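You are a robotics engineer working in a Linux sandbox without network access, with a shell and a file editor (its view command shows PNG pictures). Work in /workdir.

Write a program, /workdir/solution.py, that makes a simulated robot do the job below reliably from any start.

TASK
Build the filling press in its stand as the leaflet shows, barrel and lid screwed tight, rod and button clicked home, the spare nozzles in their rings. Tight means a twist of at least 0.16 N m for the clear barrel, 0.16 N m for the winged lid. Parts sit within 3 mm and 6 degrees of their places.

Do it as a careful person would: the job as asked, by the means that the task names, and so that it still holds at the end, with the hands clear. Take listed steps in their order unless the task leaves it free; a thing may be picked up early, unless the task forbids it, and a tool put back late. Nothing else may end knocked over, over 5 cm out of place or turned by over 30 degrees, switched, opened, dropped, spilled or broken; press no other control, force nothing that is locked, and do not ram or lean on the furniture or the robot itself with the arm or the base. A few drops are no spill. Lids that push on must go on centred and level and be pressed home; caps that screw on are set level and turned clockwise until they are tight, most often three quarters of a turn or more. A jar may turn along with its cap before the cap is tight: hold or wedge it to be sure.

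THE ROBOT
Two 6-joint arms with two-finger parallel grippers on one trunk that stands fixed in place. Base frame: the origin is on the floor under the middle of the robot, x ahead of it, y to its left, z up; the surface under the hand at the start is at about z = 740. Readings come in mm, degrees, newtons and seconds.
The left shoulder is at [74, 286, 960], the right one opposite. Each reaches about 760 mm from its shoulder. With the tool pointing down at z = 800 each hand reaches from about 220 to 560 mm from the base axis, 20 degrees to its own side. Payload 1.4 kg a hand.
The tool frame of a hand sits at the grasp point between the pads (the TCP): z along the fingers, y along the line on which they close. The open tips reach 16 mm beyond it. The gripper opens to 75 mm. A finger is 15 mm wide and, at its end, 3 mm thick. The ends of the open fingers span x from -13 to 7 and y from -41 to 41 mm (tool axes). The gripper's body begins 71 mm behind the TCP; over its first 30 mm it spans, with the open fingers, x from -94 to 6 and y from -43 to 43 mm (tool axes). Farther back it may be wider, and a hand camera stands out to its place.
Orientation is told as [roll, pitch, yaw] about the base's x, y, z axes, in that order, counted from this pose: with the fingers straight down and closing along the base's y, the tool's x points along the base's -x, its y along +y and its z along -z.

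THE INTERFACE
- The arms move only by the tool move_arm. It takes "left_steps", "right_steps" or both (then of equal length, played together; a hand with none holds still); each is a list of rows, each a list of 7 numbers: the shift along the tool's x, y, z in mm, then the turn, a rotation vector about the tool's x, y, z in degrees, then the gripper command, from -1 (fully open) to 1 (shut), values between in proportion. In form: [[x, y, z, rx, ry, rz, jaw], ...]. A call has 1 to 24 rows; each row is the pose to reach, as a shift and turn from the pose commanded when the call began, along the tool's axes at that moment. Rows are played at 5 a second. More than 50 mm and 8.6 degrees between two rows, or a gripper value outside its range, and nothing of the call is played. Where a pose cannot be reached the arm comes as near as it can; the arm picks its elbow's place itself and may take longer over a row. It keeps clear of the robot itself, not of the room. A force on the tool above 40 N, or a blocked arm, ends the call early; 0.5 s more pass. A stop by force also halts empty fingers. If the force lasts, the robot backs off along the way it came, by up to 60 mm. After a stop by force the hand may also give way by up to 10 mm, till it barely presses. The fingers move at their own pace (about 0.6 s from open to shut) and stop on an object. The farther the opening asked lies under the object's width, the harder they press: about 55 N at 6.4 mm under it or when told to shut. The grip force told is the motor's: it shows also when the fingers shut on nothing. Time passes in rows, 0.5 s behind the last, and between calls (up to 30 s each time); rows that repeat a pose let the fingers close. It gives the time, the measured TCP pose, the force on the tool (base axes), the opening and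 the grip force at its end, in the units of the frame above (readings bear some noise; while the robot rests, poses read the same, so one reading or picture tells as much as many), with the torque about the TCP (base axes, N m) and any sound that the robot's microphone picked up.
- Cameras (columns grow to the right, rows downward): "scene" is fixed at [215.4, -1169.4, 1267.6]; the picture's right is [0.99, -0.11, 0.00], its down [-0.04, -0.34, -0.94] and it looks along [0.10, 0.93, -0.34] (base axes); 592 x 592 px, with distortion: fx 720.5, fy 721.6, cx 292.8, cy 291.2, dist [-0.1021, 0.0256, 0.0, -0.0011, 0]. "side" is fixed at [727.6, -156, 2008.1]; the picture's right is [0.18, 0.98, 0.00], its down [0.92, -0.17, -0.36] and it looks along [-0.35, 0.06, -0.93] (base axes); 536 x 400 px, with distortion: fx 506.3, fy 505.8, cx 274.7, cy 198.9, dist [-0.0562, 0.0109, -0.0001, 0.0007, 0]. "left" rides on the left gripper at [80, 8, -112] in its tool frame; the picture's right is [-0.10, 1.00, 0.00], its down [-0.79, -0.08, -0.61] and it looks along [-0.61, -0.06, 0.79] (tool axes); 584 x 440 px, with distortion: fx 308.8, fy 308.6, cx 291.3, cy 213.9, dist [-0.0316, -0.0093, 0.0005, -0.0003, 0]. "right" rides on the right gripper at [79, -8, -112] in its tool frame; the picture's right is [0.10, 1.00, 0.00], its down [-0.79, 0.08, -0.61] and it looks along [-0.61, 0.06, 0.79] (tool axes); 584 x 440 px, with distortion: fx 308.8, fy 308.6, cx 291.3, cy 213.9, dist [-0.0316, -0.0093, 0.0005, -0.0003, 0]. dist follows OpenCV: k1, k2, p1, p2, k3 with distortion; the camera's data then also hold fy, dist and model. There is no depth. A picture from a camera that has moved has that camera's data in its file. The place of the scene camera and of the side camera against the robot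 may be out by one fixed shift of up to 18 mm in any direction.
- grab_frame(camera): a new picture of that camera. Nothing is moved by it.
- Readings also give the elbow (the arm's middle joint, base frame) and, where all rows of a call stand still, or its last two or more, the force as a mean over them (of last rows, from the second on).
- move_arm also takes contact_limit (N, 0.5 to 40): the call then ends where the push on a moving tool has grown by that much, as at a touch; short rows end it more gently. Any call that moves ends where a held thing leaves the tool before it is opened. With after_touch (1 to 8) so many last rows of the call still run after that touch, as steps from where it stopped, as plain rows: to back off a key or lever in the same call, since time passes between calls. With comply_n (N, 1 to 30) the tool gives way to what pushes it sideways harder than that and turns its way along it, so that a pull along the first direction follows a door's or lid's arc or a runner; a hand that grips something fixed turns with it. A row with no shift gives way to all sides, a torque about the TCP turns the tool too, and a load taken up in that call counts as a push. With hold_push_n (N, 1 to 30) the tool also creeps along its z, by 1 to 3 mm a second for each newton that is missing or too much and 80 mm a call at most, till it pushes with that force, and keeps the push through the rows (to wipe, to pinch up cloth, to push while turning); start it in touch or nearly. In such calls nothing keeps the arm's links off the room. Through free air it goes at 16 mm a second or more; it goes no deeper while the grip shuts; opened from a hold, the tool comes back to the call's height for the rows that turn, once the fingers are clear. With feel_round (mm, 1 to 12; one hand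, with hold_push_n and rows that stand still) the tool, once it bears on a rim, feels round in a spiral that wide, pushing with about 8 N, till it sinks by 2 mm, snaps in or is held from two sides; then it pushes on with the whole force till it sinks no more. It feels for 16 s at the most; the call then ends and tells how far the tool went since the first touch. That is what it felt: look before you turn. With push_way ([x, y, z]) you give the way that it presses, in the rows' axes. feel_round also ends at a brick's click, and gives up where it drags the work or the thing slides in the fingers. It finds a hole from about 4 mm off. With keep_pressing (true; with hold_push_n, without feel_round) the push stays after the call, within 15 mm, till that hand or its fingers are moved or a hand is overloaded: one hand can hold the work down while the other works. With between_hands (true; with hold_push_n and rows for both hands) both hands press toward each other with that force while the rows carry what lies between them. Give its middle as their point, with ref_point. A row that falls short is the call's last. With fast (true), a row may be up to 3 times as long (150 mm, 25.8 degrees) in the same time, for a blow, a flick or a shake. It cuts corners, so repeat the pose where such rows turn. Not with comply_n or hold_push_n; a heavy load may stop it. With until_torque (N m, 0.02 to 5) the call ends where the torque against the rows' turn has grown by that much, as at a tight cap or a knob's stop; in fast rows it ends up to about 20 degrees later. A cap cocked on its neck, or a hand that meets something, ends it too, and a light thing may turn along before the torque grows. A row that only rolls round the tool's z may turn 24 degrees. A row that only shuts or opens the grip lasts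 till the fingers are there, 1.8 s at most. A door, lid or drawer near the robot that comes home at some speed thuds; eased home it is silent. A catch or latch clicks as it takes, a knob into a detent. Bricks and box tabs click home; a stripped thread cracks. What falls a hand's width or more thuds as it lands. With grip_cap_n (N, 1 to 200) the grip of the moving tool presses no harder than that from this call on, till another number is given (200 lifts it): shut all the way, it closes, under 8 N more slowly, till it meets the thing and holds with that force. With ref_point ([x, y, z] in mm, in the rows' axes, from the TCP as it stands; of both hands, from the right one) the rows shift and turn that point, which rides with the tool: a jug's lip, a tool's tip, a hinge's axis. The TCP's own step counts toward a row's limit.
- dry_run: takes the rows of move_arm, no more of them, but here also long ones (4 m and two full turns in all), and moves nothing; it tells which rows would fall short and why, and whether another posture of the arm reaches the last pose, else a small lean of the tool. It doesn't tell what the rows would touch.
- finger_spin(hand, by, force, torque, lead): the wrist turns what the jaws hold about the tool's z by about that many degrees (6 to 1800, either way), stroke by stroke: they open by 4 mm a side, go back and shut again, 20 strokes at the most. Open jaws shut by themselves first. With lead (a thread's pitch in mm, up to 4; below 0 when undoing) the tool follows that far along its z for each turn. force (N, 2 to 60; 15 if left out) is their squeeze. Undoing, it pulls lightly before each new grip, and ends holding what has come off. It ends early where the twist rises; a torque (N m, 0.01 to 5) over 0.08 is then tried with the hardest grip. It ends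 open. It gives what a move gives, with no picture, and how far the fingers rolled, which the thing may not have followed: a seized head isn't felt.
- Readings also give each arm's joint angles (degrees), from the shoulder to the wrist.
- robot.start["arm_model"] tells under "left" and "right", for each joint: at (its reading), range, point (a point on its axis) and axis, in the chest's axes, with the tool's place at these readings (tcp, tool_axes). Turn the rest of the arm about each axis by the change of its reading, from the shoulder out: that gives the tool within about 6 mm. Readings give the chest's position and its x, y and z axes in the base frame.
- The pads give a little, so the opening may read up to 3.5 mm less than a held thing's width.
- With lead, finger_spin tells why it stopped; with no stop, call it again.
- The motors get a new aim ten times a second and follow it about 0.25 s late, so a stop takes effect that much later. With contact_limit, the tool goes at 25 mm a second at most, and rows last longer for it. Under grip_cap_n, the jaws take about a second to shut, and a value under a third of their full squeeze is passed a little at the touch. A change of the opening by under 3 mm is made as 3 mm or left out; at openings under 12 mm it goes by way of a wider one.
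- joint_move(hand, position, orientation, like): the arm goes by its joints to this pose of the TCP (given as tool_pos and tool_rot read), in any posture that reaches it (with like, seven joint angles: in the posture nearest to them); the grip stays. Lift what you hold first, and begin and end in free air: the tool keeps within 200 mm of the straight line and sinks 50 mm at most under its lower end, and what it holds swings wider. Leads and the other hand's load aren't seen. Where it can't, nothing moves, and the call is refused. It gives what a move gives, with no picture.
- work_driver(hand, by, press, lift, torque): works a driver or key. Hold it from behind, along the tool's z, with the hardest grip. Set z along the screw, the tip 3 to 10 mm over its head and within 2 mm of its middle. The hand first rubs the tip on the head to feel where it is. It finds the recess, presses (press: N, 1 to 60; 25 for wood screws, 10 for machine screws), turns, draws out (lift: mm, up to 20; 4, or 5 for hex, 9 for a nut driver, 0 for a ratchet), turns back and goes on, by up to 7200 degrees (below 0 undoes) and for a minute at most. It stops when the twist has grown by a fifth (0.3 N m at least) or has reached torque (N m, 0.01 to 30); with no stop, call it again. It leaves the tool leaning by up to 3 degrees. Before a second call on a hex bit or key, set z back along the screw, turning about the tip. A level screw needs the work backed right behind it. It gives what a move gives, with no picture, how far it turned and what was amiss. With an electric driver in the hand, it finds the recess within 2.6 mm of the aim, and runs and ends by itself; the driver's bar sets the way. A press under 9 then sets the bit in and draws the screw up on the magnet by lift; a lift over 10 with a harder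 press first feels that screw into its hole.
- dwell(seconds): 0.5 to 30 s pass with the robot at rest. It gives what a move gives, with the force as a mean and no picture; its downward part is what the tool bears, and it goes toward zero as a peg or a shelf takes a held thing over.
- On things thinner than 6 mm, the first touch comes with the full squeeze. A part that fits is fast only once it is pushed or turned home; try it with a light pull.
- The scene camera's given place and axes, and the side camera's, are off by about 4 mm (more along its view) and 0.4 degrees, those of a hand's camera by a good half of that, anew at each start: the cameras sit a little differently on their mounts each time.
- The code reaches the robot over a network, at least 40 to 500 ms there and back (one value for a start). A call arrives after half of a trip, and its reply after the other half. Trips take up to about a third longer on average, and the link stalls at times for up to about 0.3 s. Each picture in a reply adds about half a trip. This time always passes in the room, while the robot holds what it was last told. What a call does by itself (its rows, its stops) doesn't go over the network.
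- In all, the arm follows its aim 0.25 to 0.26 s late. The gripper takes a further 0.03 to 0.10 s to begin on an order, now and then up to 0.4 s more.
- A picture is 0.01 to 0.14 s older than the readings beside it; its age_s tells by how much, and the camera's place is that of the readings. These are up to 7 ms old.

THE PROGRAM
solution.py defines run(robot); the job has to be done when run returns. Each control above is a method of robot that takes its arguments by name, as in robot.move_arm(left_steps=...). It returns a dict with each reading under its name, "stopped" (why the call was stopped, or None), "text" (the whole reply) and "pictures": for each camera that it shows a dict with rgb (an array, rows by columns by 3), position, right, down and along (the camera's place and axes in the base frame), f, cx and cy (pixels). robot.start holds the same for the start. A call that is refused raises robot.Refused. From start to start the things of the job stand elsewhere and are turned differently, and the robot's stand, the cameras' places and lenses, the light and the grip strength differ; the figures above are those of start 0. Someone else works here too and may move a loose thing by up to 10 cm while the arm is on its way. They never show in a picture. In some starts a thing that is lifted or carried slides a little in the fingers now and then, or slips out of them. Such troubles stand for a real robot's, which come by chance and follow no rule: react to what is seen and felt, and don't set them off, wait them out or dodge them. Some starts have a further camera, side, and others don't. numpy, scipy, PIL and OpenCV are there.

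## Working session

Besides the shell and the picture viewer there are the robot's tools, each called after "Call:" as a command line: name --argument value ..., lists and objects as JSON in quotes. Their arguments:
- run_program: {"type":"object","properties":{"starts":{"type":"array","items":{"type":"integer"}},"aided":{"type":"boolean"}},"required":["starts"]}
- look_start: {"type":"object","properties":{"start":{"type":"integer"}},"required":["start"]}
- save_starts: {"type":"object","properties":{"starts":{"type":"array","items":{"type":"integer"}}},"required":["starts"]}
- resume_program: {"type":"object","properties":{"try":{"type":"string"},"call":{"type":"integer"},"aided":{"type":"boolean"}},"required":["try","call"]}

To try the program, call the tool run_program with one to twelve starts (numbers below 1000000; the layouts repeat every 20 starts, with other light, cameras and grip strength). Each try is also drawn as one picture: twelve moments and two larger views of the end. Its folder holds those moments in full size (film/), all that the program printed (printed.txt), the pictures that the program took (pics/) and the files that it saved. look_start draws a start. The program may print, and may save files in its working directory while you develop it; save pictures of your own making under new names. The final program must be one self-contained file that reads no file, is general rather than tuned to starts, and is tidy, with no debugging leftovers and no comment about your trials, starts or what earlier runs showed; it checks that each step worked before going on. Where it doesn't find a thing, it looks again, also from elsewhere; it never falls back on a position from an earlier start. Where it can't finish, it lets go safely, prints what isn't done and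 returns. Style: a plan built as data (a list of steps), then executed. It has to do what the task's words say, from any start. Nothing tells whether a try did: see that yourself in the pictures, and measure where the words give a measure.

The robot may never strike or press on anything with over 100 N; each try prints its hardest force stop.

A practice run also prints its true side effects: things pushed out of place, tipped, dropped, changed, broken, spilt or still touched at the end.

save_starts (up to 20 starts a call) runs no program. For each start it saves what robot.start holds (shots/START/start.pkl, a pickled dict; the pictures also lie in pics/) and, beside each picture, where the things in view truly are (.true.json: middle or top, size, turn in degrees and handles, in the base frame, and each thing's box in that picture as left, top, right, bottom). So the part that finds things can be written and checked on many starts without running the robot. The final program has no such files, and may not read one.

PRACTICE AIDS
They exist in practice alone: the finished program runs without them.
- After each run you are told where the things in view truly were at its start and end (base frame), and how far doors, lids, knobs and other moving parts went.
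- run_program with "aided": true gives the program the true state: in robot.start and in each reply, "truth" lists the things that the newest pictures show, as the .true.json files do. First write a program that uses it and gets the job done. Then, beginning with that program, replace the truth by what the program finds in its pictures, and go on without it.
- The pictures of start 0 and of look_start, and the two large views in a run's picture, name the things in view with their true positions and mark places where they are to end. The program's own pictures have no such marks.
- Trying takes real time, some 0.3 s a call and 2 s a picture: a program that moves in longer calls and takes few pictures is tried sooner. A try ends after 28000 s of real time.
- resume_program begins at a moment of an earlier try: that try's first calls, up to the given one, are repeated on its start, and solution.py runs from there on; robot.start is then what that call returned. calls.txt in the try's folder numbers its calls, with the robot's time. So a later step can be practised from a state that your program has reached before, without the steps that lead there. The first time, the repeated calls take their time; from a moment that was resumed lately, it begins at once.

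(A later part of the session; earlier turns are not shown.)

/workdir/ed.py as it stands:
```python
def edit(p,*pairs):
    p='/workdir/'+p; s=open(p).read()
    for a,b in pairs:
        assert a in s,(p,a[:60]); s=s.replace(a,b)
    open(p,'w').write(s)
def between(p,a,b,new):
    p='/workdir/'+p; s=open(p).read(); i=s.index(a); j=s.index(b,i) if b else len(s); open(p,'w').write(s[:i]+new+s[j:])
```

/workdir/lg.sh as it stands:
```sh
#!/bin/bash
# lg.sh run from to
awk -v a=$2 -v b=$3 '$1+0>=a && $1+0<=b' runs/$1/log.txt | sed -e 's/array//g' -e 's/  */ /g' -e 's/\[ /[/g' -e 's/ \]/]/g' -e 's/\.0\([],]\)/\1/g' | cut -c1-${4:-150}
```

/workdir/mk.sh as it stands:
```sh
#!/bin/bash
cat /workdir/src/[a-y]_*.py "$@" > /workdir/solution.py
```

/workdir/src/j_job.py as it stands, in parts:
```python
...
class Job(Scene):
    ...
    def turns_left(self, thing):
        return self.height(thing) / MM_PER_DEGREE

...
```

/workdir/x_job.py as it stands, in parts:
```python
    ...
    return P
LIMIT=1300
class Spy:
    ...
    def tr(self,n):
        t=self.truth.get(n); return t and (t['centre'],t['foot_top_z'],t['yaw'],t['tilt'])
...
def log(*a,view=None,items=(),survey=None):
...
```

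View /workdir/v/s.png

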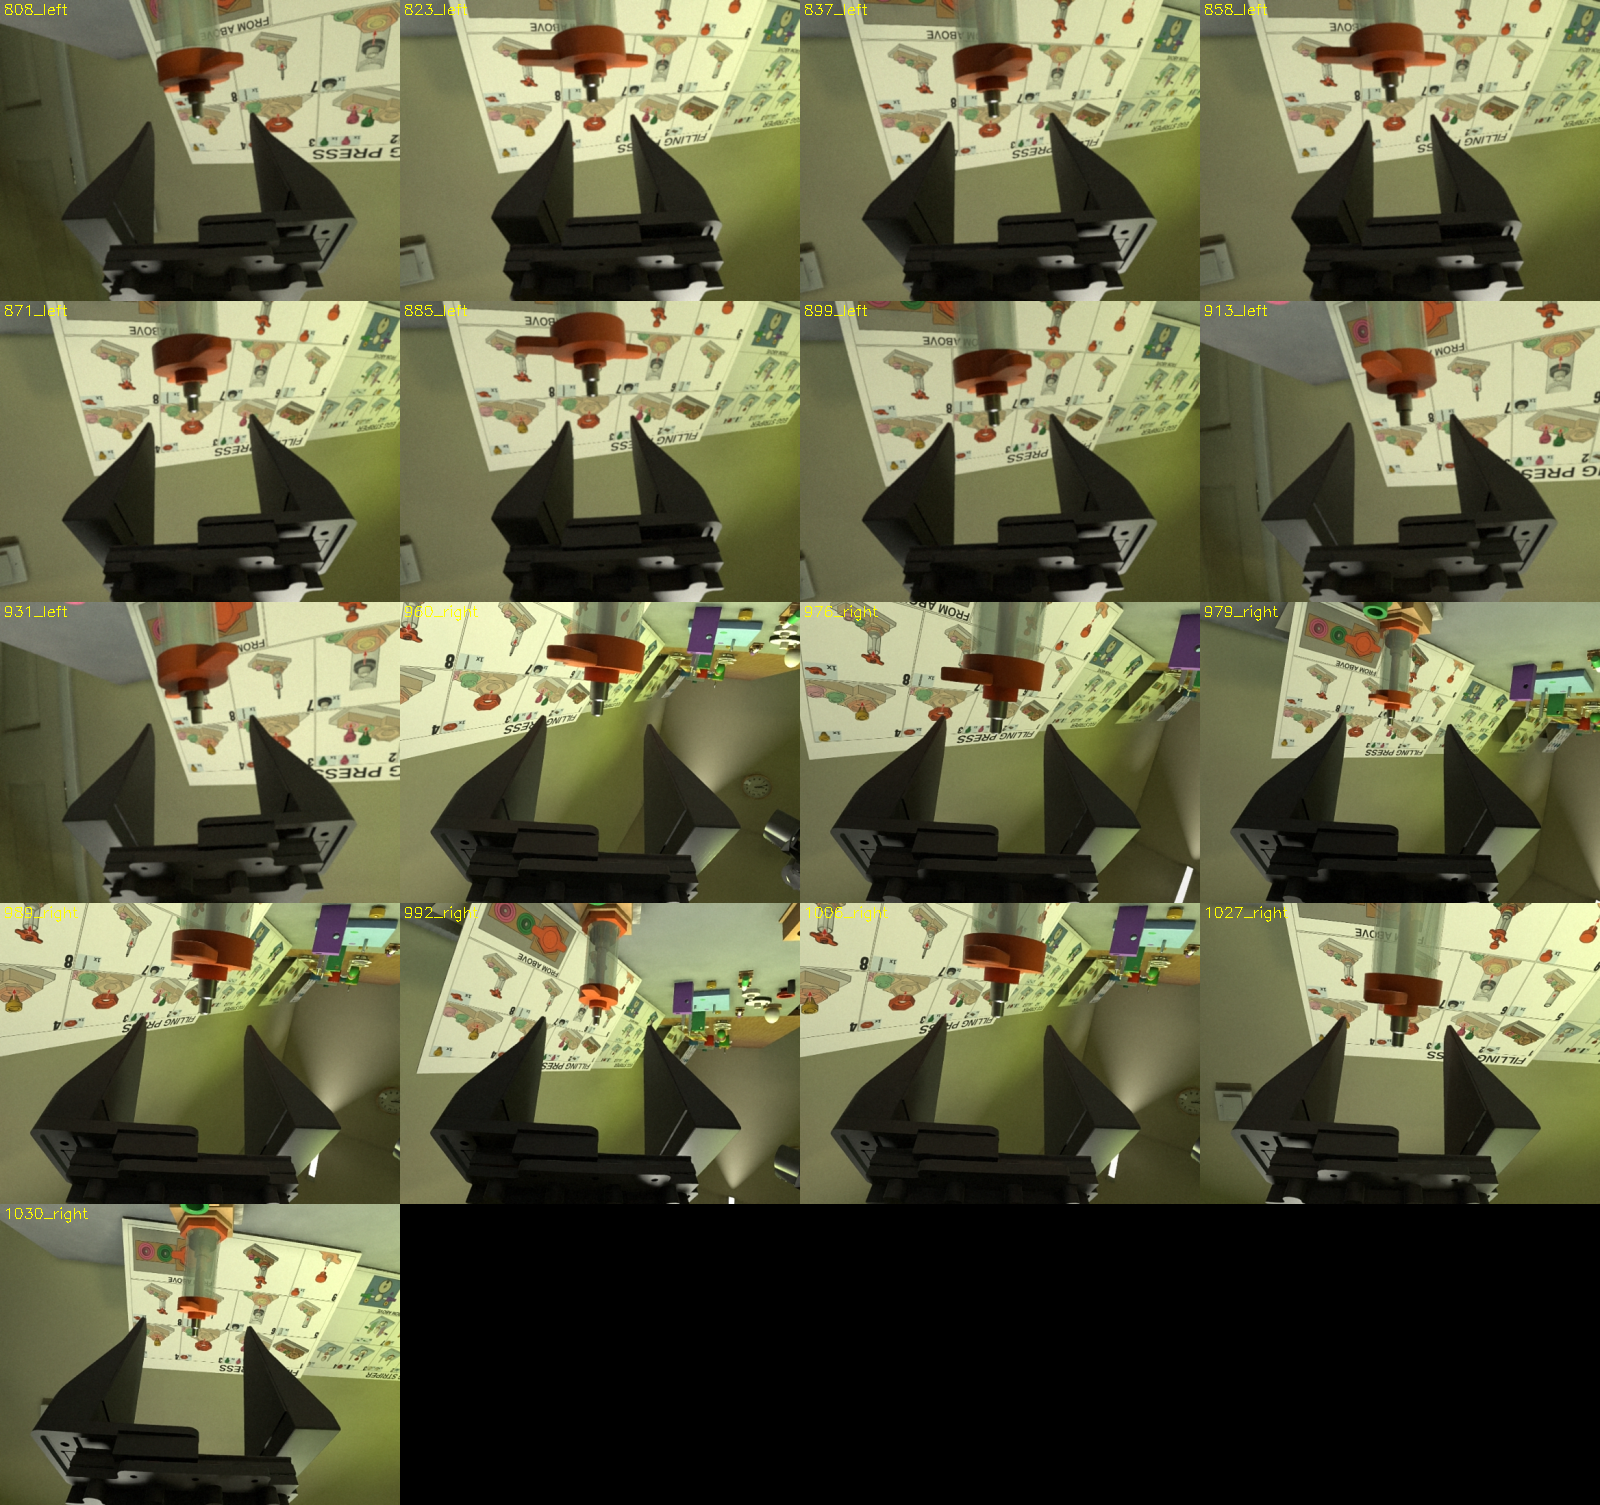

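```bash
cd /workdir && cat dev.py | head -30; cat t21.py | head -40; ls -d runs/*start{4,24,44,64,84,104} 2>/dev/null | tail -12; sed -n 1,108p src/d_parts.py
```

```text
import glob,pickle,os,sys
_src=''.join(open(f).read() for f in sorted(glob.glob('/workdir/src/[a-y]_*.py')))
exec(compile(_src,'sol','exec'))
from montage import montage
np.set_printoptions(linewidth=200,suppress=True,precision=2)
def overlay(view,items,scale=3,pad=25,flip=True,gamma=0.7,crop=True):
    pts=[view.project(p(shown_edges(s,p,view,[i for i in items if i[0] is not s or i[1] is not p])[:,:3])) for s,p in items]
    a=np.concatenate(pts) if crop else np.zeros((0,2))
    if len(a): lo=np.maximum(a.min(0)-pad,0).astype(int); hi=np.minimum(a.max(0)+pad,view.size).astype(int)
    else: lo=np.zeros(2,int); hi=view.size
    im=view.rgb[lo[1]:hi[1],lo[0]:hi[0],::-1]; im=(255*(im/255.)**gamma).astype(np.uint8)
    im=cv2.resize(im,None,fx=scale,fy=scale,interpolation=cv2.INTER_CUBIC)
    for k,P in enumerate(pts):
        for u in P:
            c=tuple(np.round(((u-lo)+.5)*scale-.5).astype(int).tolist()); cv2.circle(im,c,1 if scale>=3 else 0,[(255,0,0),(255,255,0),(255,0,255),(0,255,255)][k%4],-1)
    return cv2.rotate(im,cv2.ROTATE_180) if flip else im
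def fitto(im,w,h):
    s=min(w/im.shape[1],h/im.shape[0]); return cv2.resize(im,None,fx=s,fy=s,interpolation=cv2.INTER_AREA)
from surv import *
import dev
def state(run,call=None):
    d='runs/'+run
    if call is None: call=max(int(os.path.basename(f)[2:-4]) for f in glob.glob(d+'/st*.pkl'))
    V,start,T=pickle.load(open(sorted(glob.glob(d+'/s[0-9]*.pkl'),key=lambda f:int(os.path.basename(f)[1:-4]))[0],'rb'))
    class R: pass
    r=R(); r.start=start; dev.log=lambda *a,**k:None
    j=Job(r); S=pickle.load(open(f'{d}/st{call}.pkl','rb')); P=lambda p:p and Pose(*p)
    j.calibration.values=S['values']
    for n,p in S['poses'].items(): j.things[n].pose=P(p)
    j.seated.update({j.things[n]:P(p) for n,p in S['seated'].items()})
    j.things['barrel'].top_known=S['top']
    for s,(aim,op,load) in S['arms'].items():
        a=j.arms[s]; a.aim=a.q=aim; a.opening=a.width=op
        if load: t=j.things[load[0]]; a.load=Load(t,t.holds[load[1]] if isinstance(load[1],int) else Hold(*load[1]),P(load[2]),P(load[2])); a.width=a.load.hold.width
    j.space.leaflets=[Hull(c) for c in S['leaflets']]; j.space.known_table=Hull(S['table']); j.space.note_table()
    return j
def why(j,name):
    t=j.things[name]; site=Site(t.pose); print(name,t.pose(t.shape.centre),round(angle_between(t.pose.axis,Z)))
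    for arm in j.arms.values():
      for hold in t.holds:
        spins=hold.spins if abs(site.pose.axis[2])>0.9 else (0,180)
        tools=site.pose*grasp_poses(hold,spins)
        for spare in (True,False):
            r=np.maximum(reach_effort(arm,tools,spare),reach_effort(arm,tools.shifted(Z*50),spare)); ok=np.isfinite(r)
            if ok.any():
                for play in (20,10):
                    gap=clearance(Pose(tools.pos[ok],tools.rot[ok]),hand_balls(hold.width+play),j.space.obstacles(arm,(t,)),True)
                    k=np.nonzero(ok)[0][gap.argmax()]
                    print(' ',arm.side,hold.fingertips,'spare',spare,'play',play,'reach',ok.sum(),'best gap %.1f'%gap.max(),'tilt',TILTS[k//len(spins)],'spin',spins[k%len(spins)])
if __name__=='__main__':
    j=state(sys.argv[1])
    for n in sys.argv[2:]: why(j,n.replace('_',' '))
runs/040_start24
runs/040_start4
runs/042_start24
runs/044_start4
runs/044_start44
runs/046_start64
runs/047_start64
runs/049_start64
runs/052_start64
runs/053_start64
runs/058_start84
runs/059_start104
# ---------------------------------------------------------------- the gripper

def finger_shape(sign):
    """One finger, a little oversize, with its pad at y = 0."""
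    sections = [(15.5, -5.5, 0, 3.5), (-8, -22, 0, 7.5), (-55, -55, 2.5, 25), (-72, -60, 2.5, 25)]
    corners = [[(x, sign * y, z) for x in (far, 8) for y in (inner, outer)] for z, far, inner, outer in sections]
    return Shape([Hull(a + b) for a, b in zip(corners, corners[1:])])


FINGERS = {sign: finger_shape(sign) for sign in (-1, 1)}
PALM = Shape([box((-94, 9), (-48, 48), (-100, -58))])


def gripper_shapes(tool, width):
    return [(PALM, tool)] + [(FINGERS[sign], tool * Pose(Y * sign * width / 2)) for sign in FINGERS]


# ---------------------------------------------------------------- the kit; each shape stands on z = 0

POCKET_X, POCKET_FLOOR, RING_XS = -51.0, 44.0, {"green nozzle": 8.0, "pink nozzle": 50.0}
STAND = Shape(
    [box((-89.7, 89.7), (-44.7, 44.7), (3, 17)), box((POCKET_X - 34, POCKET_X + 34), (-34, 34), (16, POCKET_FLOOR)),
     prism(hexagon(58.5, POCKET_X), 43, 50), box((-15, 73), (-20, 20), (16, POCKET_FLOOR)), box((-5, 5), (-5, 5), (0, 4))],
    [prism(hexagon(51.2, POCKET_X), POCKET_FLOOR, 50.01), cylinder(13.8, 17, POCKET_FLOOR + 0.01, POCKET_X),
     *[cylinder(10.2, 17, POCKET_FLOOR + 0.01, x) for x in RING_XS.values()]],
    [circle_points(17.9, POCKET_FLOOR, x) for x in RING_XS.values()])
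ROD_HOLE = np.array([66.0, 0, 4])
BLOCK = Shape([box((-88, 88), (-25, 25), (0, 4)), box((-88, 88), (-20, 20), (3, 32))],
              [cylinder(7.3, 4, 32.01, ROD_HOLE[0]), *[cylinder(10, 4, 32.01, x) for x in (-66, -22, 22)]])
NOZZLE = Shape([Lathe([(0, 0), (4, 0), (10.2, 24), (13.3, 24), (13.3, 38), (8.4, 38), (8.4, 24), (0, 24)])])
RING = Shape([prism(hexagon(50), 0, 15)], [cylinder(21, 3, 15.01), cylinder(10.3, -0.01, 3.01)])
BARREL = Shape([Tube(20.15, 17.3, 100)], clear=True)
PISTON = Shape([Lathe([(0, 0), (15.7, 0), (16.65, 1), (16.65, 10.3), (15.2, 11.5),
                       (9, 11.5), (9, 22.7), (6.2, 22.7), (6.2, 11.5), (0, 11.5)])])
ROD = Shape([Lathe([(0, 0), (3.9, 0), (3.9, 10), (5.93, 10), (5.93, 98), (3.9, 98), (3.9, 108), (0, 108)])])
LID = Shape([Lathe([(21, 0), (24.4, 0), (24.4, 15), (11, 15), (11, 23), (6.7, 23), (6.7, 12), (21, 12)]),
             *[prism([(s * x, y) for x, w in ((22, 8), (40.5, 8), (44, 6.5), (45.5, 3)) for y in (-w, w)], 9.5, 15) for s in (-1, 1)]])
BUTTON = Shape([Lathe([(0, 0), (8.5, 0), (8.5, 14), (16.75, 14), (16.75, 23), (9, 24.5), (0, 25)])])


@dataclass(frozen=True)
class Hold:
    """A place on a part where the fingers can close."""
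    width: float
    fingertips: float                        # the height on the part down to which they reach
    spins: tuple = tuple(range(0, 360, 15))  # the headings on the part along which the hand may lie
    effort: float = 0.0
    from_below: bool = False                 # whether the hand comes from the part's lower end
    rise: float = 0.0                        # the least way up that gets the fingers clear of the part
    play: float = 20.0                       # how much wider than the part the fingers open at most
    loose: bool = False                      # whether the part may turn as the fingers close


@dataclass(eq=False)
class Thing:
    name: str
    shape: Shape
    colour: tuple             # its shares of red, green and blue; none if it is clear or mirrors
    leans: tuple = (0,)       # the leans of its axis at which it can rest on the table, the usual one first
    period: int = 0           # the least turn about its axis after which it looks the same; 0 if it is round
    holds: tuple = ()
    force: float = 25.0       # of the grip
    weight: float = 0.0       # as far as it pulls the soft arm down
    stands_well: bool = True
    lies_well: bool = False
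    pose: Pose = None         # None while it is held or not found
    top_known: bool = True    # whether the pose has the right one of two like ends for its top
    mixed_up: bool = False    # whether track of its like ends has ever been lost
    confirmed: bool = False   # whether it has just been found again where it was

    @property
    def lying_lean(self):
        return next(lean for lean in self.leans if lean % 180)

    def note_found(self, pose):
        """The barrel's ends look alike, and so do the rod's: which is which stays known only if it is found as it was left."""
        middle, former = self.shape.centre, self.pose
        self.confirmed = bool(former) and length((former(middle) - pose(middle))[:2]) < 15 and abs(former.axis @ pose.axis) > 0.9
        if self.shape is BARREL or self.shape is ROD and pose.axis[2] < 0.9:
            self.top_known &= self.confirmed
            self.mixed_up |= not self.confirmed
            if self.top_known and former.axis @ pose.axis < 0:
                pose = end_for_end(self.shape, pose)
        self.pose = pose


def kit():
    wood, orange, grey = (0.43, 0.36, 0.21), (0.57, 0.29, 0.14), (0.35, 0.36, 0.29)
    nozzles = {"green": (0.24, 0.52, 0.24), "pink": (0.47, 0.26, 0.27), "yellow": (0.49, 0.42, 0.09)}
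    lid_holds = (*[Hold(48.8, 3.5, (spin, spin + 180)) for spin in range(-30, 31, 15)],
                 *[Hold(22, 16.5, (spin, spin + 180), effort=4) for spin in range(0, 180, 15)])
    ring_holds = (Hold(50, 7.5, tuple(range(30, 360, 60))), Hold(57.5, 7.5, (0, 180), effort=6))
    barrel_middle = Hold(40.8, 50, effort=0.3, rise=60)
    barrel_holds = (Hold(40.8, 70), barrel_middle, Hold(40.8, 30, from_below=True), replace(barrel_middle, from_below=True))
    nozzle_holds = (Hold(26.6, 26.5), Hold(26.6, 34.5, from_below=True))
    things = [Thing("stand", STAND, wood, period=360),
              Thing("block", BLOCK, wood, period=180),
              Thing("ring", RING, orange, (0, 180, 90), 60, ring_holds, 35),
              Thing("lid", LID, orange, (0, 180), 180, lid_holds, 200),
              Thing("button", BUTTON, orange, (0, 180, 59), 0, (Hold(33.5, 12),), 200),
              Thing("piston", PISTON, grey, (0, 180, 123), 0, (Hold(18, 14, play=11),)),
              Thing("barrel", BARREL, (), (90, 0), 0, barrel_holds, 35, lies_well=True),
              *[Thing(f"{name} nozzle", NOZZLE, colour, (0, 69, 180), 0, nozzle_holds, stands_well=False, lies_well=True)
                for name, colour in nozzles.items()],
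              Thing("rod", ROD, (), (90, 0), 0, (Hold(12, 80),), 200, weight=0.42, stands_well=False, lies_well=True)]
    return {thing.name: thing for thing in things}
```

```bash
cd /workdir && grep -n "log(\|report(\|#DEV" src/j_job.py | cut -c1-260
```

```text
99:                    log("  off", up, tool.step_to(arm.tool), arm.exerted(arm.tool.pos)[:3], arm.aim - arm.q)
101:        before = tool.step_to(arm.tool)[:3] #DEV
103:        log("  grip", before, tool.step_to(arm.tool)[:3], arm.width)
118:            log("take", thing.name, grasp.arm.side, "tilt", round(bearing([abs(grasp.pose.axis[2]), grasp.pose.rot[2, 0] * -1])), grasp.hold.fingertips, grasp.hold.from_below, thing.pose.pos,
145:        log("drag", thing.name, arm.side, tool.pos, round(angle_between(tool.axis, -Z)), shift)
155:            log("  dragged", tool.step_to(start)[:3], start.step_to(arm.loaded_tool())[:3], SPY.tr(thing.name))
178:        log("  put down", tool.step_to(arm.tool))
187:        log("  let down", tool.pos, round(angle_between(tool.axis, -Z)), "lean", round(angle_between((tool * arm.load.pose).axis, Z)))
264:            report(arm, place, "over")
266:            report(arm, place, "touch")
280:                    report(arm, place, "rocked")
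298:        report(arm, place, "down")
302:            report(arm, place, "shaken down")
331:            log("  stroke", grasp.arm.side, round(angle_between(grasp.pose.axis, -Z)), grasp.hold.fingertips)
358:        log("  hanging", round(fit.match, 2), fit.count, hanging.step_to(fit.pose), SPY.tr("ring"), view=view, items=[(RING, fit.pose)])
412:        all_ = [] #DEV
421:            all_.append(twist) #DEV
422:        log("  turned", round(angle), "left", round(self.turns_left(thing)), np.array(all_))
445:        log("  check", thing.name, round(fit.match, 2), fit.count, expected.step_to(fit.pose), view=view, items=[(thing.shape, fit.pose)])
478:            log("  thread takes", takes, SPY.tr("barrel"))
497:                log("  undo", room, "of", to_go)
535:                report(arm, self.stand.pose * self.seated[thing], f"{force} N")
577:                log("TROUBLE", trouble)
582:            log("=====", *self.to_do[0])
584:            log("truth", SPY.tr(self.to_do[0][1]))
603:        log(traceback.format_exc())
608:        log(traceback.format_exc())
```

```bash
cd /workdir && python3 - <<'E'
from ed import *
edit('src/j_job.py',('''        log("  turned", round(angle), "left", round(self.turns_left(thing)), np.array(all_))
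''','''        self.robot.grab_frame(camera="scene") if self.turns_left(thing) < 60 else None #DEV
        log("  turned", round(angle), "left", round(self.turns_left(thing)), np.array(all_), SPY.tr("stand"), SPY.tr(thing.name))
'''))
E
sed -i 's/^LIMIT=1300/LIMIT=1600/' x_job.py; ./mk.sh x_job.py; python3 -c "import ast;ast.parse(open('/workdir/solution.py').read())"; for r in 058_start84 059_start104 053_start64; do echo $r; grep -n "turned\|=====\|TROUBLE\|stroke" runs/$r/log.txt | sed -e 's/array//g' -e 's/  */ /g' | cut -c1-200 | tail -32; done
```

```text
058_start84
129:426 stroke left 52 70
134:442 turned 80 left 160 [0.25 0.36]
135:445 stroke left 52 70
140:459 turned 75 left 85 [0.3 0.24]
141:462 stroke left 52 70
146:484 turned 75 left 10 [0.24 0.21 0.2 0.14 0.11 0.22 0.19 0.19 0.2 0.23 0.27]
147:487 stroke left 52 70
152:512 turned 34 left -24 [0.35 0.36 0.32 0.32 0.38 0.51 0.46 0.43 0.55 0.52 0.43 1.04]
158:521 ===== try_thread lid
178:573 ===== set_in piston
199:615 ===== click_home rod
221:657 ===== screw_tight lid
238:697 turned 30 left 690 [0.18]
239:700 stroke left 70 16.5
242:711 turned 105 left 587 [0.22 0.3 0.43]
243:714 stroke left 60 3.5
246:724 turned 80 left 502 [0.16 0.27]
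247:727 stroke left 60 16.5
250:738 turned 90 left 413 [0.19 0.31]
251:741 stroke left 60 3.5
254:752 turned 90 left 320 [0.17 0.26]
255:755 stroke left 60 16.5
258:764 turned 90 left 232 [0.2 0.35]
259:767 stroke left 60 3.5
262:779 turned 90 left 139 [0.18 0.39]
263:782 stroke left 60 16.5
266:793 turned 70 left 70 [0.17 0.12]
267:796 stroke left 52 3.5
270:821 turned 70 left -3 [0.18 0.24 0.19 0.28 0.09 0.15 0.22 0.28 0.36 0.32 0.35 0.37 0.43 0.5 0.55]
271:824 stroke left 60 3.5
274:839 turned 14 left -16 [0.39 0.51 0.61 0.63 0.87]
280:848 ===== click_home button
059_start104
053_start64grep: runs/059_start104/log.txt: No such file or directory
```

Call:
run_program --starts '[124,144,164,184]' --aided true

```text
start 124: the program ran to its end; ended at 1860 s after 909 calls; force stops 0; side effects: none; picture: runs/072_start124/film.png
truly, at the start (base frame, mm): press stand middle [667.0, 38.0, 765.0], turned -95.0 degrees; nozzle ring middle [768.0, -90.0, 747.0], turned 1.0 degrees; pink nozzle middle [521.0, 156.0, 759.0], turned -27.0 degrees; yellow nozzle middle [387.0, 374.0, 759.0], turned 121.0 degrees; green nozzle middle [401.0, -45.0, 759.0], turned -145.0 degrees; piston middle [583.0, 167.0, 751.0], turned -17.0 degrees; clear barrel middle [552.0, -180.0, 760.0], turned 178.0 degrees; plunger rod middle [406.0, 92.0, 798.0], turned -103.0 degrees; winged lid middle [545.0, 68.0, 751.0], turned 1.0 degrees; thumb button middle [429.0, -120.0, 752.0], turned -150.0 degrees; drying block middle [421.0, 156.0, 756.0], turned -103.0 degrees; green felt pen middle [497.0, 464.0, 758.0], turned -90.0 degrees; pen rest middle [497.0, 459.0, 749.0], turned -90.0 degrees; crank handle middle [397.0, 510.0, 756.0], turned -90.0 degrees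; thumb nut middle [572.0, 470.0, 747.0], turned -90.0 degrees; purple pen holder middle [640.0, 465.0, 782.0], turned -90.0 degrees
truly, at the end (base frame, mm): press stand middle [667.0, 38.0, 765.0], turned -95.0 degrees; nozzle ring middle [670.0, 78.0, 791.0], turned 83.0 degrees; pink nozzle middle [661.0, -23.0, 779.0], turned -62.0 degrees; yellow nozzle middle [671.0, 78.0, 782.0], turned 38.0 degrees; green nozzle middle [665.0, 19.0, 779.0], turned -119.0 degrees; piston middle [670.0, 78.0, 812.0], turned 8.0 degrees; clear barrel middle [670.0, 78.0, 837.0], turned 124.0 degrees; plunger rod middle [670.0, 78.0, 867.0], turned -74.0 degrees; winged lid middle [670.0, 78.0, 888.0], turned -95.0 degrees; thumb button middle [670.0, 78.0, 924.0], turned -125.0 degrees; crank handle middle [397.0, 510.0, 756.0], turned -90.0 degrees; rubber chuck middle [397.0, 575.0, 750.0], turned -90.0 degrees; green felt pen middle [497.0, 464.0, 758.0], turned -90.0 degrees; pen rest middle [497.0, 459.0, 749.0], turned -90.0 degrees; small wheel middle [477.0, 575.0, 754.0], turned -90.0 degrees; drive wheel middle [452.0, 670.0, 753.0], turned -90.0 degrees
barrel: the fingers did not get round the barrel
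The filling press is built.
calls 909 real 1082 cpu 143 MB 460

start 144: the program ran to its end; ended at 1713 s after 1077 calls; force stops 3, the hardest at 40 N; side effects: none; picture: runs/072_start144/film.png
truly, at the start (base frame, mm): press stand middle [667.0, 38.0, 765.0], turned -95.0 degrees; nozzle ring middle [768.0, -90.0, 747.0], turned 1.0 degrees; pink nozzle middle [521.0, 156.0, 759.0], turned -27.0 degrees; yellow nozzle middle [387.0, 374.0, 759.0], turned 121.0 degrees; green nozzle middle [401.0, -45.0, 759.0], turned -145.0 degrees; piston middle [583.0, 167.0, 751.0], turned -17.0 degrees; clear barrel middle [552.0, -180.0, 760.0], turned 178.0 degrees; plunger rod middle [406.0, 92.0, 798.0], turned -103.0 degrees; winged lid middle [545.0, 68.0, 751.0], turned 1.0 degrees; thumb button middle [429.0, -120.0, 752.0], turned -150.0 degrees; drying block middle [421.0, 156.0, 756.0], turned -103.0 degrees; green felt pen middle [497.0, 464.0, 758.0], turned -90.0 degrees; crank handle middle [397.0, 510.0, 756.0], turned -90.0 degrees; pen rest middle [497.0, 459.0, 749.0], turned -90.0 degrees
truly, at the end (base frame, mm): press stand middle [641.0, 54.0, 765.0], turned -126.0 degrees; nozzle ring middle [664.0, 86.0, 791.0], turned 52.0 degrees; pink nozzle middle [606.0, 4.0, 779.0], turned -91.0 degrees; yellow nozzle middle [663.0, 86.0, 782.0], turned 6.0 degrees; green nozzle middle [631.0, 38.0, 779.0], turned -148.0 degrees; piston middle [664.0, 87.0, 812.0], turned -33.0 degrees; clear barrel middle [664.0, 86.0, 837.0], turned 116.0 degrees; plunger rod middle [664.0, 87.0, 867.0], turned -103.0 degrees; winged lid middle [664.0, 86.0, 888.0], turned -131.0 degrees; thumb button middle [664.0, 87.0, 924.0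], turned -124.0 degrees; crank handle middle [397.0, 510.0, 756.0], turned -90.0 degrees; rubber chuck middle [397.0, 575.0, 750.0], turned -90.0 degrees; green felt pen middle [497.0, 464.0, 758.0], turned -90.0 degrees; pen rest middle [497.0, 459.0, 749.0], turned -90.0 degrees; small wheel middle [477.0, 575.0, 754.0], turned -90.0 degrees; drive wheel middle [452.0, 670.0, 753.0], turned -90.0 degrees
lid: the left arm did not get there: stopped in row 7 (left hand): the force on the tool passed its limit at 40 N (the readings are from after the stop); the commanded pose is now the measured one
lid: the left arm did not get there: stopped in row 3 (left hand): the force on the tool passed its limit at 40 N (the readings are from after the stop); the commanded pose is now the measured one
lid: the stand was not seen where it had been
The filling press is built.
calls 1077 real 1111 cpu 177 MB 472

start 164: the program ran to its end; ended at 1075 s after 625 calls; force stops 1, the hardest at 40 N; side effects: none; picture: runs/072_start164/film.png
truly, at the start (base frame, mm): press stand middle [667.0, 38.0, 765.0], turned -95.0 degrees; nozzle ring middle [768.0, -90.0, 747.0], turned 1.0 degrees; pink nozzle middle [521.0, 156.0, 759.0], turned -27.0 degrees; yellow nozzle middle [387.0, 374.0, 759.0], turned 121.0 degrees; green nozzle middle [401.0, -45.0, 759.0], turned -145.0 degrees; piston middle [583.0, 167.0, 751.0], turned -17.0 degrees; clear barrel middle [552.0, -180.0, 760.0], turned 178.0 degrees; plunger rod middle [406.0, 92.0, 798.0], turned -103.0 degrees; winged lid middle [545.0, 68.0, 751.0], turned 1.0 degrees; thumb button middle [429.0, -120.0, 752.0], turned -150.0 degrees; drying block middle [421.0, 156.0, 756.0], turned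 -103.0 degrees; green felt pen middle [497.0, 464.0, 758.0], turned -90.0 degrees; pen rest middle [497.0, 459.0, 749.0], turned -90.0 degrees; crank handle middle [397.0, 510.0, 756.0], turned -90.0 degrees
truly, at the end (base frame, mm): press stand middle [667.0, 38.0, 765.0], turned -95.0 degrees; nozzle ring middle [670.0, 78.0, 791.0], turned 88.0 degrees; pink nozzle middle [662.0, -23.0, 779.0], turned -62.0 degrees; yellow nozzle middle [670.0, 78.0, 782.0], turned 14.0 degrees; green nozzle middle [665.0, 19.0, 779.0], turned -118.0 degrees; piston middle [527.0, 192.0, 751.0], turned -24.0 degrees; clear barrel middle [670.0, 78.0, 837.0], turned 139.0 degrees; plunger rod middle [406.0, 92.0, 798.0], turned -103.0 degrees; winged lid middle [514.0, -78.0, 751.0], turned -72.0 degrees; thumb button middle [429.0, -120.0, 752.0], turned -150.0 degrees; crank handle middle [397.0, 510.0, 756.0], turned -90.0 degrees; rubber chuck middle [397.0, 575.0, 750.0], turned -90.0 degrees; green felt pen middle [497.0, 464.0, 758.0], turned -90.0 degrees; drying block middle [421.0, 156.0, 756.0], turned -103.0 degrees; pen rest middle [497.0, 459.0, 749.0], turned -90.0 degrees; small wheel middle [477.0, 575.0, 754.0], turned -90.0 degrees
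ring: the right arm did not get there: stopped in row 2 (right hand): the force on the tool passed its limit at 40 N (the readings are from after the stop); the commanded pose is now the measured one
piston: the fingers missed the piston
piston: the piston lies where no hand can get at it
piston: the piston lies where no hand can get at it
piston: the piston lies where no hand can get at it
piston: the piston lies where no hand can get at it
CRASH SystemExit('same trouble again')
calls 625 real 685 cpu 125 MB 455

start 184: the program ran to its end; ended at 669 s after 430 calls; force stops 0; side effects: none; picture: runs/072_start184/film.png
truly, at the start (base frame, mm): press stand middle [667.0, 38.0, 765.0], turned -95.0 degrees; nozzle ring middle [768.0, -90.0, 747.0], turned 1.0 degrees; pink nozzle middle [521.0, 156.0, 759.0], turned -27.0 degrees; yellow nozzle middle [387.0, 374.0, 759.0], turned 121.0 degrees; green nozzle middle [401.0, -45.0, 759.0], turned -145.0 degrees; piston middle [583.0, 167.0, 751.0], turned -17.0 degrees; clear barrel middle [552.0, -180.0, 760.0], turned 178.0 degrees; plunger rod middle [406.0, 92.0, 798.0], turned -103.0 degrees; winged lid middle [545.0, 68.0, 751.0], turned 1.0 degrees; thumb button middle [429.0, -120.0, 752.0], turned -150.0 degrees; drying block middle [421.0, 156.0, 756.0], turned -103.0 degrees; green felt pen middle [497.0, 464.0, 758.0], turned -90.0 degrees; crank handle middle [397.0, 510.0, 756.0], turned -90.0 degrees; pen rest middle [497.0, 459.0, 749.0], turned -90.0 degrees
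truly, at the end (base frame, mm): press stand middle [667.0, 38.0, 765.0], turned -95.0 degrees; nozzle ring middle [670.0, 78.0, 791.0], turned 85.0 degrees; pink nozzle middle [662.0, -23.0, 779.0], turned -60.0 degrees; yellow nozzle middle [670.0, 77.0, 782.0], turned 28.0 degrees; green nozzle middle [665.0, 20.0, 779.0], turned -113.0 degrees; piston middle [583.0, 167.0, 751.0], turned -17.0 degrees; clear barrel middle [714.0, 6.0, 783.0], turned -109.0 degrees; plunger rod middle [406.0, 92.0, 798.0], turned -103.0 degrees; winged lid middle [545.0, 68.0, 751.0], turned 1.0 degrees; thumb button middle [429.0, -120.0, 752.0], turned -150.0 degrees; leaflet middle [838.0, 184.0, 873.0], turned -88.0 degrees; drying block middle [421.0, 156.0, 756.0], turned -103.0 degrees; purple pen holder middle [640.0, 465.0, 782.0], turned -90.0 degrees; thumb nut middle [572.0, 470.0, 747.0], turned -90.0 degrees; green felt pen middle [497.0, 464.0, 758.0], turned -90.0 degrees; pen rest middle [497.0, 459.0, 749.0], turned -90.0 degrees
barrel: the fingers missed the barrel
barrel: the fingers missed the barrel
barrel: the fingers missed the barrel
barrel: the fingers missed the barrel
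CRASH SystemExit('same trouble again')
calls 430 real 447 cpu 116 MB 456
```

```bash
cd /workdir && grep -n "=====" runs/072_start144/log.txt | tr '\n' ';'; echo; A=$(grep "===== screw_tight lid" runs/072_start144/log.txt | head -1 | cut -d' ' -f1); ./lg.sh 072_start144 $A 1100 260 | grep -v "  find\|measure lid\| grip" | head -90
```

```text
13:75 ===== set_in green nozzle;24:103 ===== set_in pink nozzle;35:133 ===== set_in ring;59:236 ===== set_in yellow nozzle;70:262 ===== screw_tight barrel;160:618 ===== try_thread lid;181:667 ===== set_in piston;200:707 ===== click_home rod;223:748 ===== screw_tight lid;314:1032 ===== click_home button;
748 glance 0 120
748 measure stand 0.85 786 [0.52 -1.36 -1.11 -0.16 0.09 -0.2] 0.85
748 refined 0.64 198 [-0.36 0.89 -1.11]
748 check rod 0.82 133 [0.44 0.85 -0.93 0.01 0.52 5.8]
748 truth ([671, 78, 867], [813, 921], -65, 0)
748 ===== screw_tight lid
748 take lid left tilt 52 16.5 False [400.16 349.33 740.] to goal
760 in hand 0.68 316 [-0.48 0.34 0.8 -0.01 1.29 0.86]
764 in hand 0.73 318 [-0.35 0.5 1.02 0.11 1.99 1.39]
768 glance 0 120
768 measure stand 0.83 659 [0.05 2.42 -0.34 -0.29 0.17 0.09] 0.83
768 refined 0.66 247 [-1.58 -1.5 -0.54]
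774 over at [-0.2 0. 36.2] lean [-0. -0.1] yaw 3.0 F [-0.6 -0.1 0.5]
775 touch at [0.3 1. 28.4] lean [0.1 -0.1] yaw 3.0 F [0.7 -0.5 -1.1]
776 over at [-0. 0.6 27.4] lean [0.1 0.1] yaw 3.2 F [-0.6 0.2 0.4]
777 touch at [0.9 2.4 22.1] lean [0.8 -0.1] yaw 3.0 F [0.7 -0.1 -1.4]
778 rocked at [-0.7 -4.6 11.1] lean [-1.6 0.2] yaw 3.0 F [0.1 -0. -2.2]
781 over at [-0.8 -0.3 16.] lean [-0.1 0.1] yaw 3.2 F [0.5 -0.3 -0.5]
782 touch at [0.7 2.1 9.3] lean [0.7 -0.4] yaw 2.9 F [0.6 -0.4 -1.4]
783 rocked at [0.6 2.7 9.3] lean [0.4 -0.5] yaw 3.0 F [-0.3 -0.2 -3.]
784 rocked at [1. 1.8 5.5] lean [0.1 -0.4] yaw 3.0 F [-0.8 0.2 -2.4]
785 down at [0.8 1.8 5.8] lean [0.2 -0.3] yaw 3.1 F [-0.2 -0.2 -3.2]
786 turned 30 left 690 [0.2] ([667, 38, 765], [740, 790], -95, 0) ([566, 143, 955], [942, 967], -102, 1)
789 stroke left 70 3.5
798 >> stopped in row 12 (left hand): the arm was blocked; the commanded pose is now the measured one
800 turned 100 left 582 [0.01 0.2 0.07] ([667, 38, 765], [740, 790], -95, 0) ([670, 78, 894], [882, 905], -128, 0)
803 >> stopped in row 7 (left hand): the force on the tool passed its limit at 40 N (the readings are from after the stop); the commanded pose is now the measured one
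803 TROUBLE the left arm did not get there: stopped in row 7 (left hand): the force on the tool passed its limit at 40 N (the readings are from after the stop); the commanded pose is now the measured one
808 stroke left 60 3.5
809 >> stopped in row 3 (left hand): the force on the tool passed its limit at 40 N (the readings are from after the stop); the commanded pose is now the measured one
809 TROUBLE the left arm did not get there: stopped in row 3 (left hand): the force on the tool passed its limit at 40 N (the readings are from after the stop); the commanded pose is now the measured one
814 stroke left 60 16.5
825 turned 80 left 503 [0.15 0.21] ([667, 38, 765], [740, 790], -95, 0) ([670, 78, 893], [881, 904], 133, 0)
828 stroke left 60 3.5
837 turned 85 left 412 [0.31 0.38] ([667, 38, 765], [740, 790], -95, 0) ([670, 78, 892], [881, 904], 47, 0)
840 stroke left 60 3.5
850 turned 65 left 349 [0.21 0.23] ([667, 38, 765], [740, 790], -95, 0) ([670, 78, 891], [880, 903], -36, 0)
853 stroke left 60 16.5
863 turned 85 left 264 [0.21 0.26] ([667, 38, 765], [740, 790], -95, 0) ([670, 78, 891], [879, 902], -100, 0)
866 stroke left 60 3.5
870 stroke left 60 3.5
880 turned 85 left 187 [0.27 0.25] ([667, 38, 765], [740, 790], -95, 0) ([670, 78, 890], [879, 902], -177, 0)
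883 stroke left 60 16.5
893 turned 90 left 97 [0.15 0.31] ([667, 38, 765], [740, 790], -95, 0) ([671, 78, 890], [878, 901], 99, 0)
896 stroke left 60 3.5
919 turned 90 left 3 [0.25 0.26 0.26 0.31 0.34 0.28 0.15 0.18 0.29 0.31 0.22 0.3 0.37 0.38 0.4] ([667, 38, 765], [740, 790], -95, 0) ([669, 77, 888], [876, 901], -82, 1)
922 stroke right 70 3.5
945 >> stopped in row 3 (right hand): the arm was blocked; the commanded pose is now the measured one
946 >> stopped in row 7 (right hand): the arm was blocked; the commanded pose is now the measured one
947 >> stopped in row 7 (right hand): the arm was blocked; the commanded pose is now the measured one
949 >> stopped in row 3 (right hand): the arm was blocked; the commanded pose is now the measured one
950 >> stopped in row 7 (right hand): the arm was blocked; the commanded pose is now the measured one
951 >> stopped in row 7 (right hand): the arm was blocked; the commanded pose is now the measured one
955 turned 58 left -58 [0.32 0.46 0.47 0.48 -0.03 -0.02 -0.01 0.75 0.01 0.02 0.03 0.64 0.57 0.68] ([642, 54, 765], [740, 790], -125, 0) ([665, 87, 888], [876, 900], -132, 0)
964 glance 10 160
964 moved? 0.45 505 0.54 544
964 measure stand 0.49 785 [-0.2 8.66 -1.5 -0. 0.02 1.21] 0.49
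985 locate stand 6
985 find stand [0.82 0.39 0.] (([616.06, 49.74, 765.]), 0) ([641, 54, 765], [740, 790], -125, 0) lift 0
985 TROUBLE the stand was not seen where it had been
990 stroke left 52 3.5
995 stroke left 52 3.5
1008 turned 8 left 32 [0.85 0.83] ([641, 54, 765], [740, 790], -125, 0) ([664, 87, 888], [876, 900], -132, 0)
1011 stroke left 52 3.5
1023 turned 8 left 29 [0.76 0.95] ([641, 54, 765], [740, 790], -126, 0) ([664, 87, 888], [876, 900], -132, 0)
1032 glance 0 120
1032 measure stand 0.88 483 [0.2 -0.63 -0.07 -0.08 0.06 -0.25] 0.88
1032 refined 0.44 289 [0.71 0.3 1.43]
1032 check lid 0.82 299 [2.43 0.45 -0.64 0.06 0.82 2.86]
1032 truth ([664, 86, 888], [876, 899], -131, 0)
1032 ===== click_home button
1032 take button left tilt 45 12 False [413.41 -117.36 740.] to goal
1036 measure button 0.91 142 [-1.44 -0.76 3.1 -0.16 0.04 -0.01] 0.91
1043 in hand 0.86 122 [1. 0.26 -1.32 0.2 -1.17 -0.78]
1047 in hand 0.92 126 [1.05 0.31 -1.74 0.18 -1.66 -0.66]
1051 glance 0 120
1051 measure stand 0.84 997 [0.54 2.63 -0.34 -0.13 0.21 0.44] 0.84
1051 refined 0.37 381 [2.24 -0.36 2.27]
1058 over at [1. -0.6 11.7] lean [-0.6 -0.1] yaw -0.1 F [0.3 0.2 0.8]
1059 touch at [0.1 0.4 5.1] lean [0.1 0.] yaw -0.1 F [0. 0.1 0.2]
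1060 down at [0.5 2. 2.2] lean [0.3 0.2] yaw -0.1 F [-0.7 0.4 -2.4]
1061 >> heard: snap
1061 6 N at [1.8 -2.9 -1.] lean [-0.2 -0.] yaw -0.1 F [-0.4 0.1 -2.7]
1065 >> stopped (left hand): the force on the tool passed its limit at 40 N (the readings are from after the stop); the commanded pose is now the measured one
1070 glance 0 40
1070 measure stand 0.81 1124 [0.65 -0.68 -0.05 -0.07 0.26 0.04] 0.81
1070 refined 0.34 499 [-0.25 -1.36 0.39]
1070 check button 0.46 145 [-1.14 0.03 -2.87 0.27 -0.24 0.08]
1075 measure stand 0.87 1185 [-0.07 -1.8 -0.62 -0.01 0.16 -0.51] 0.87
1075 check button 0.97 150 [-0.04 0.48 0.06 0.51 -0.48 -0.13]
```

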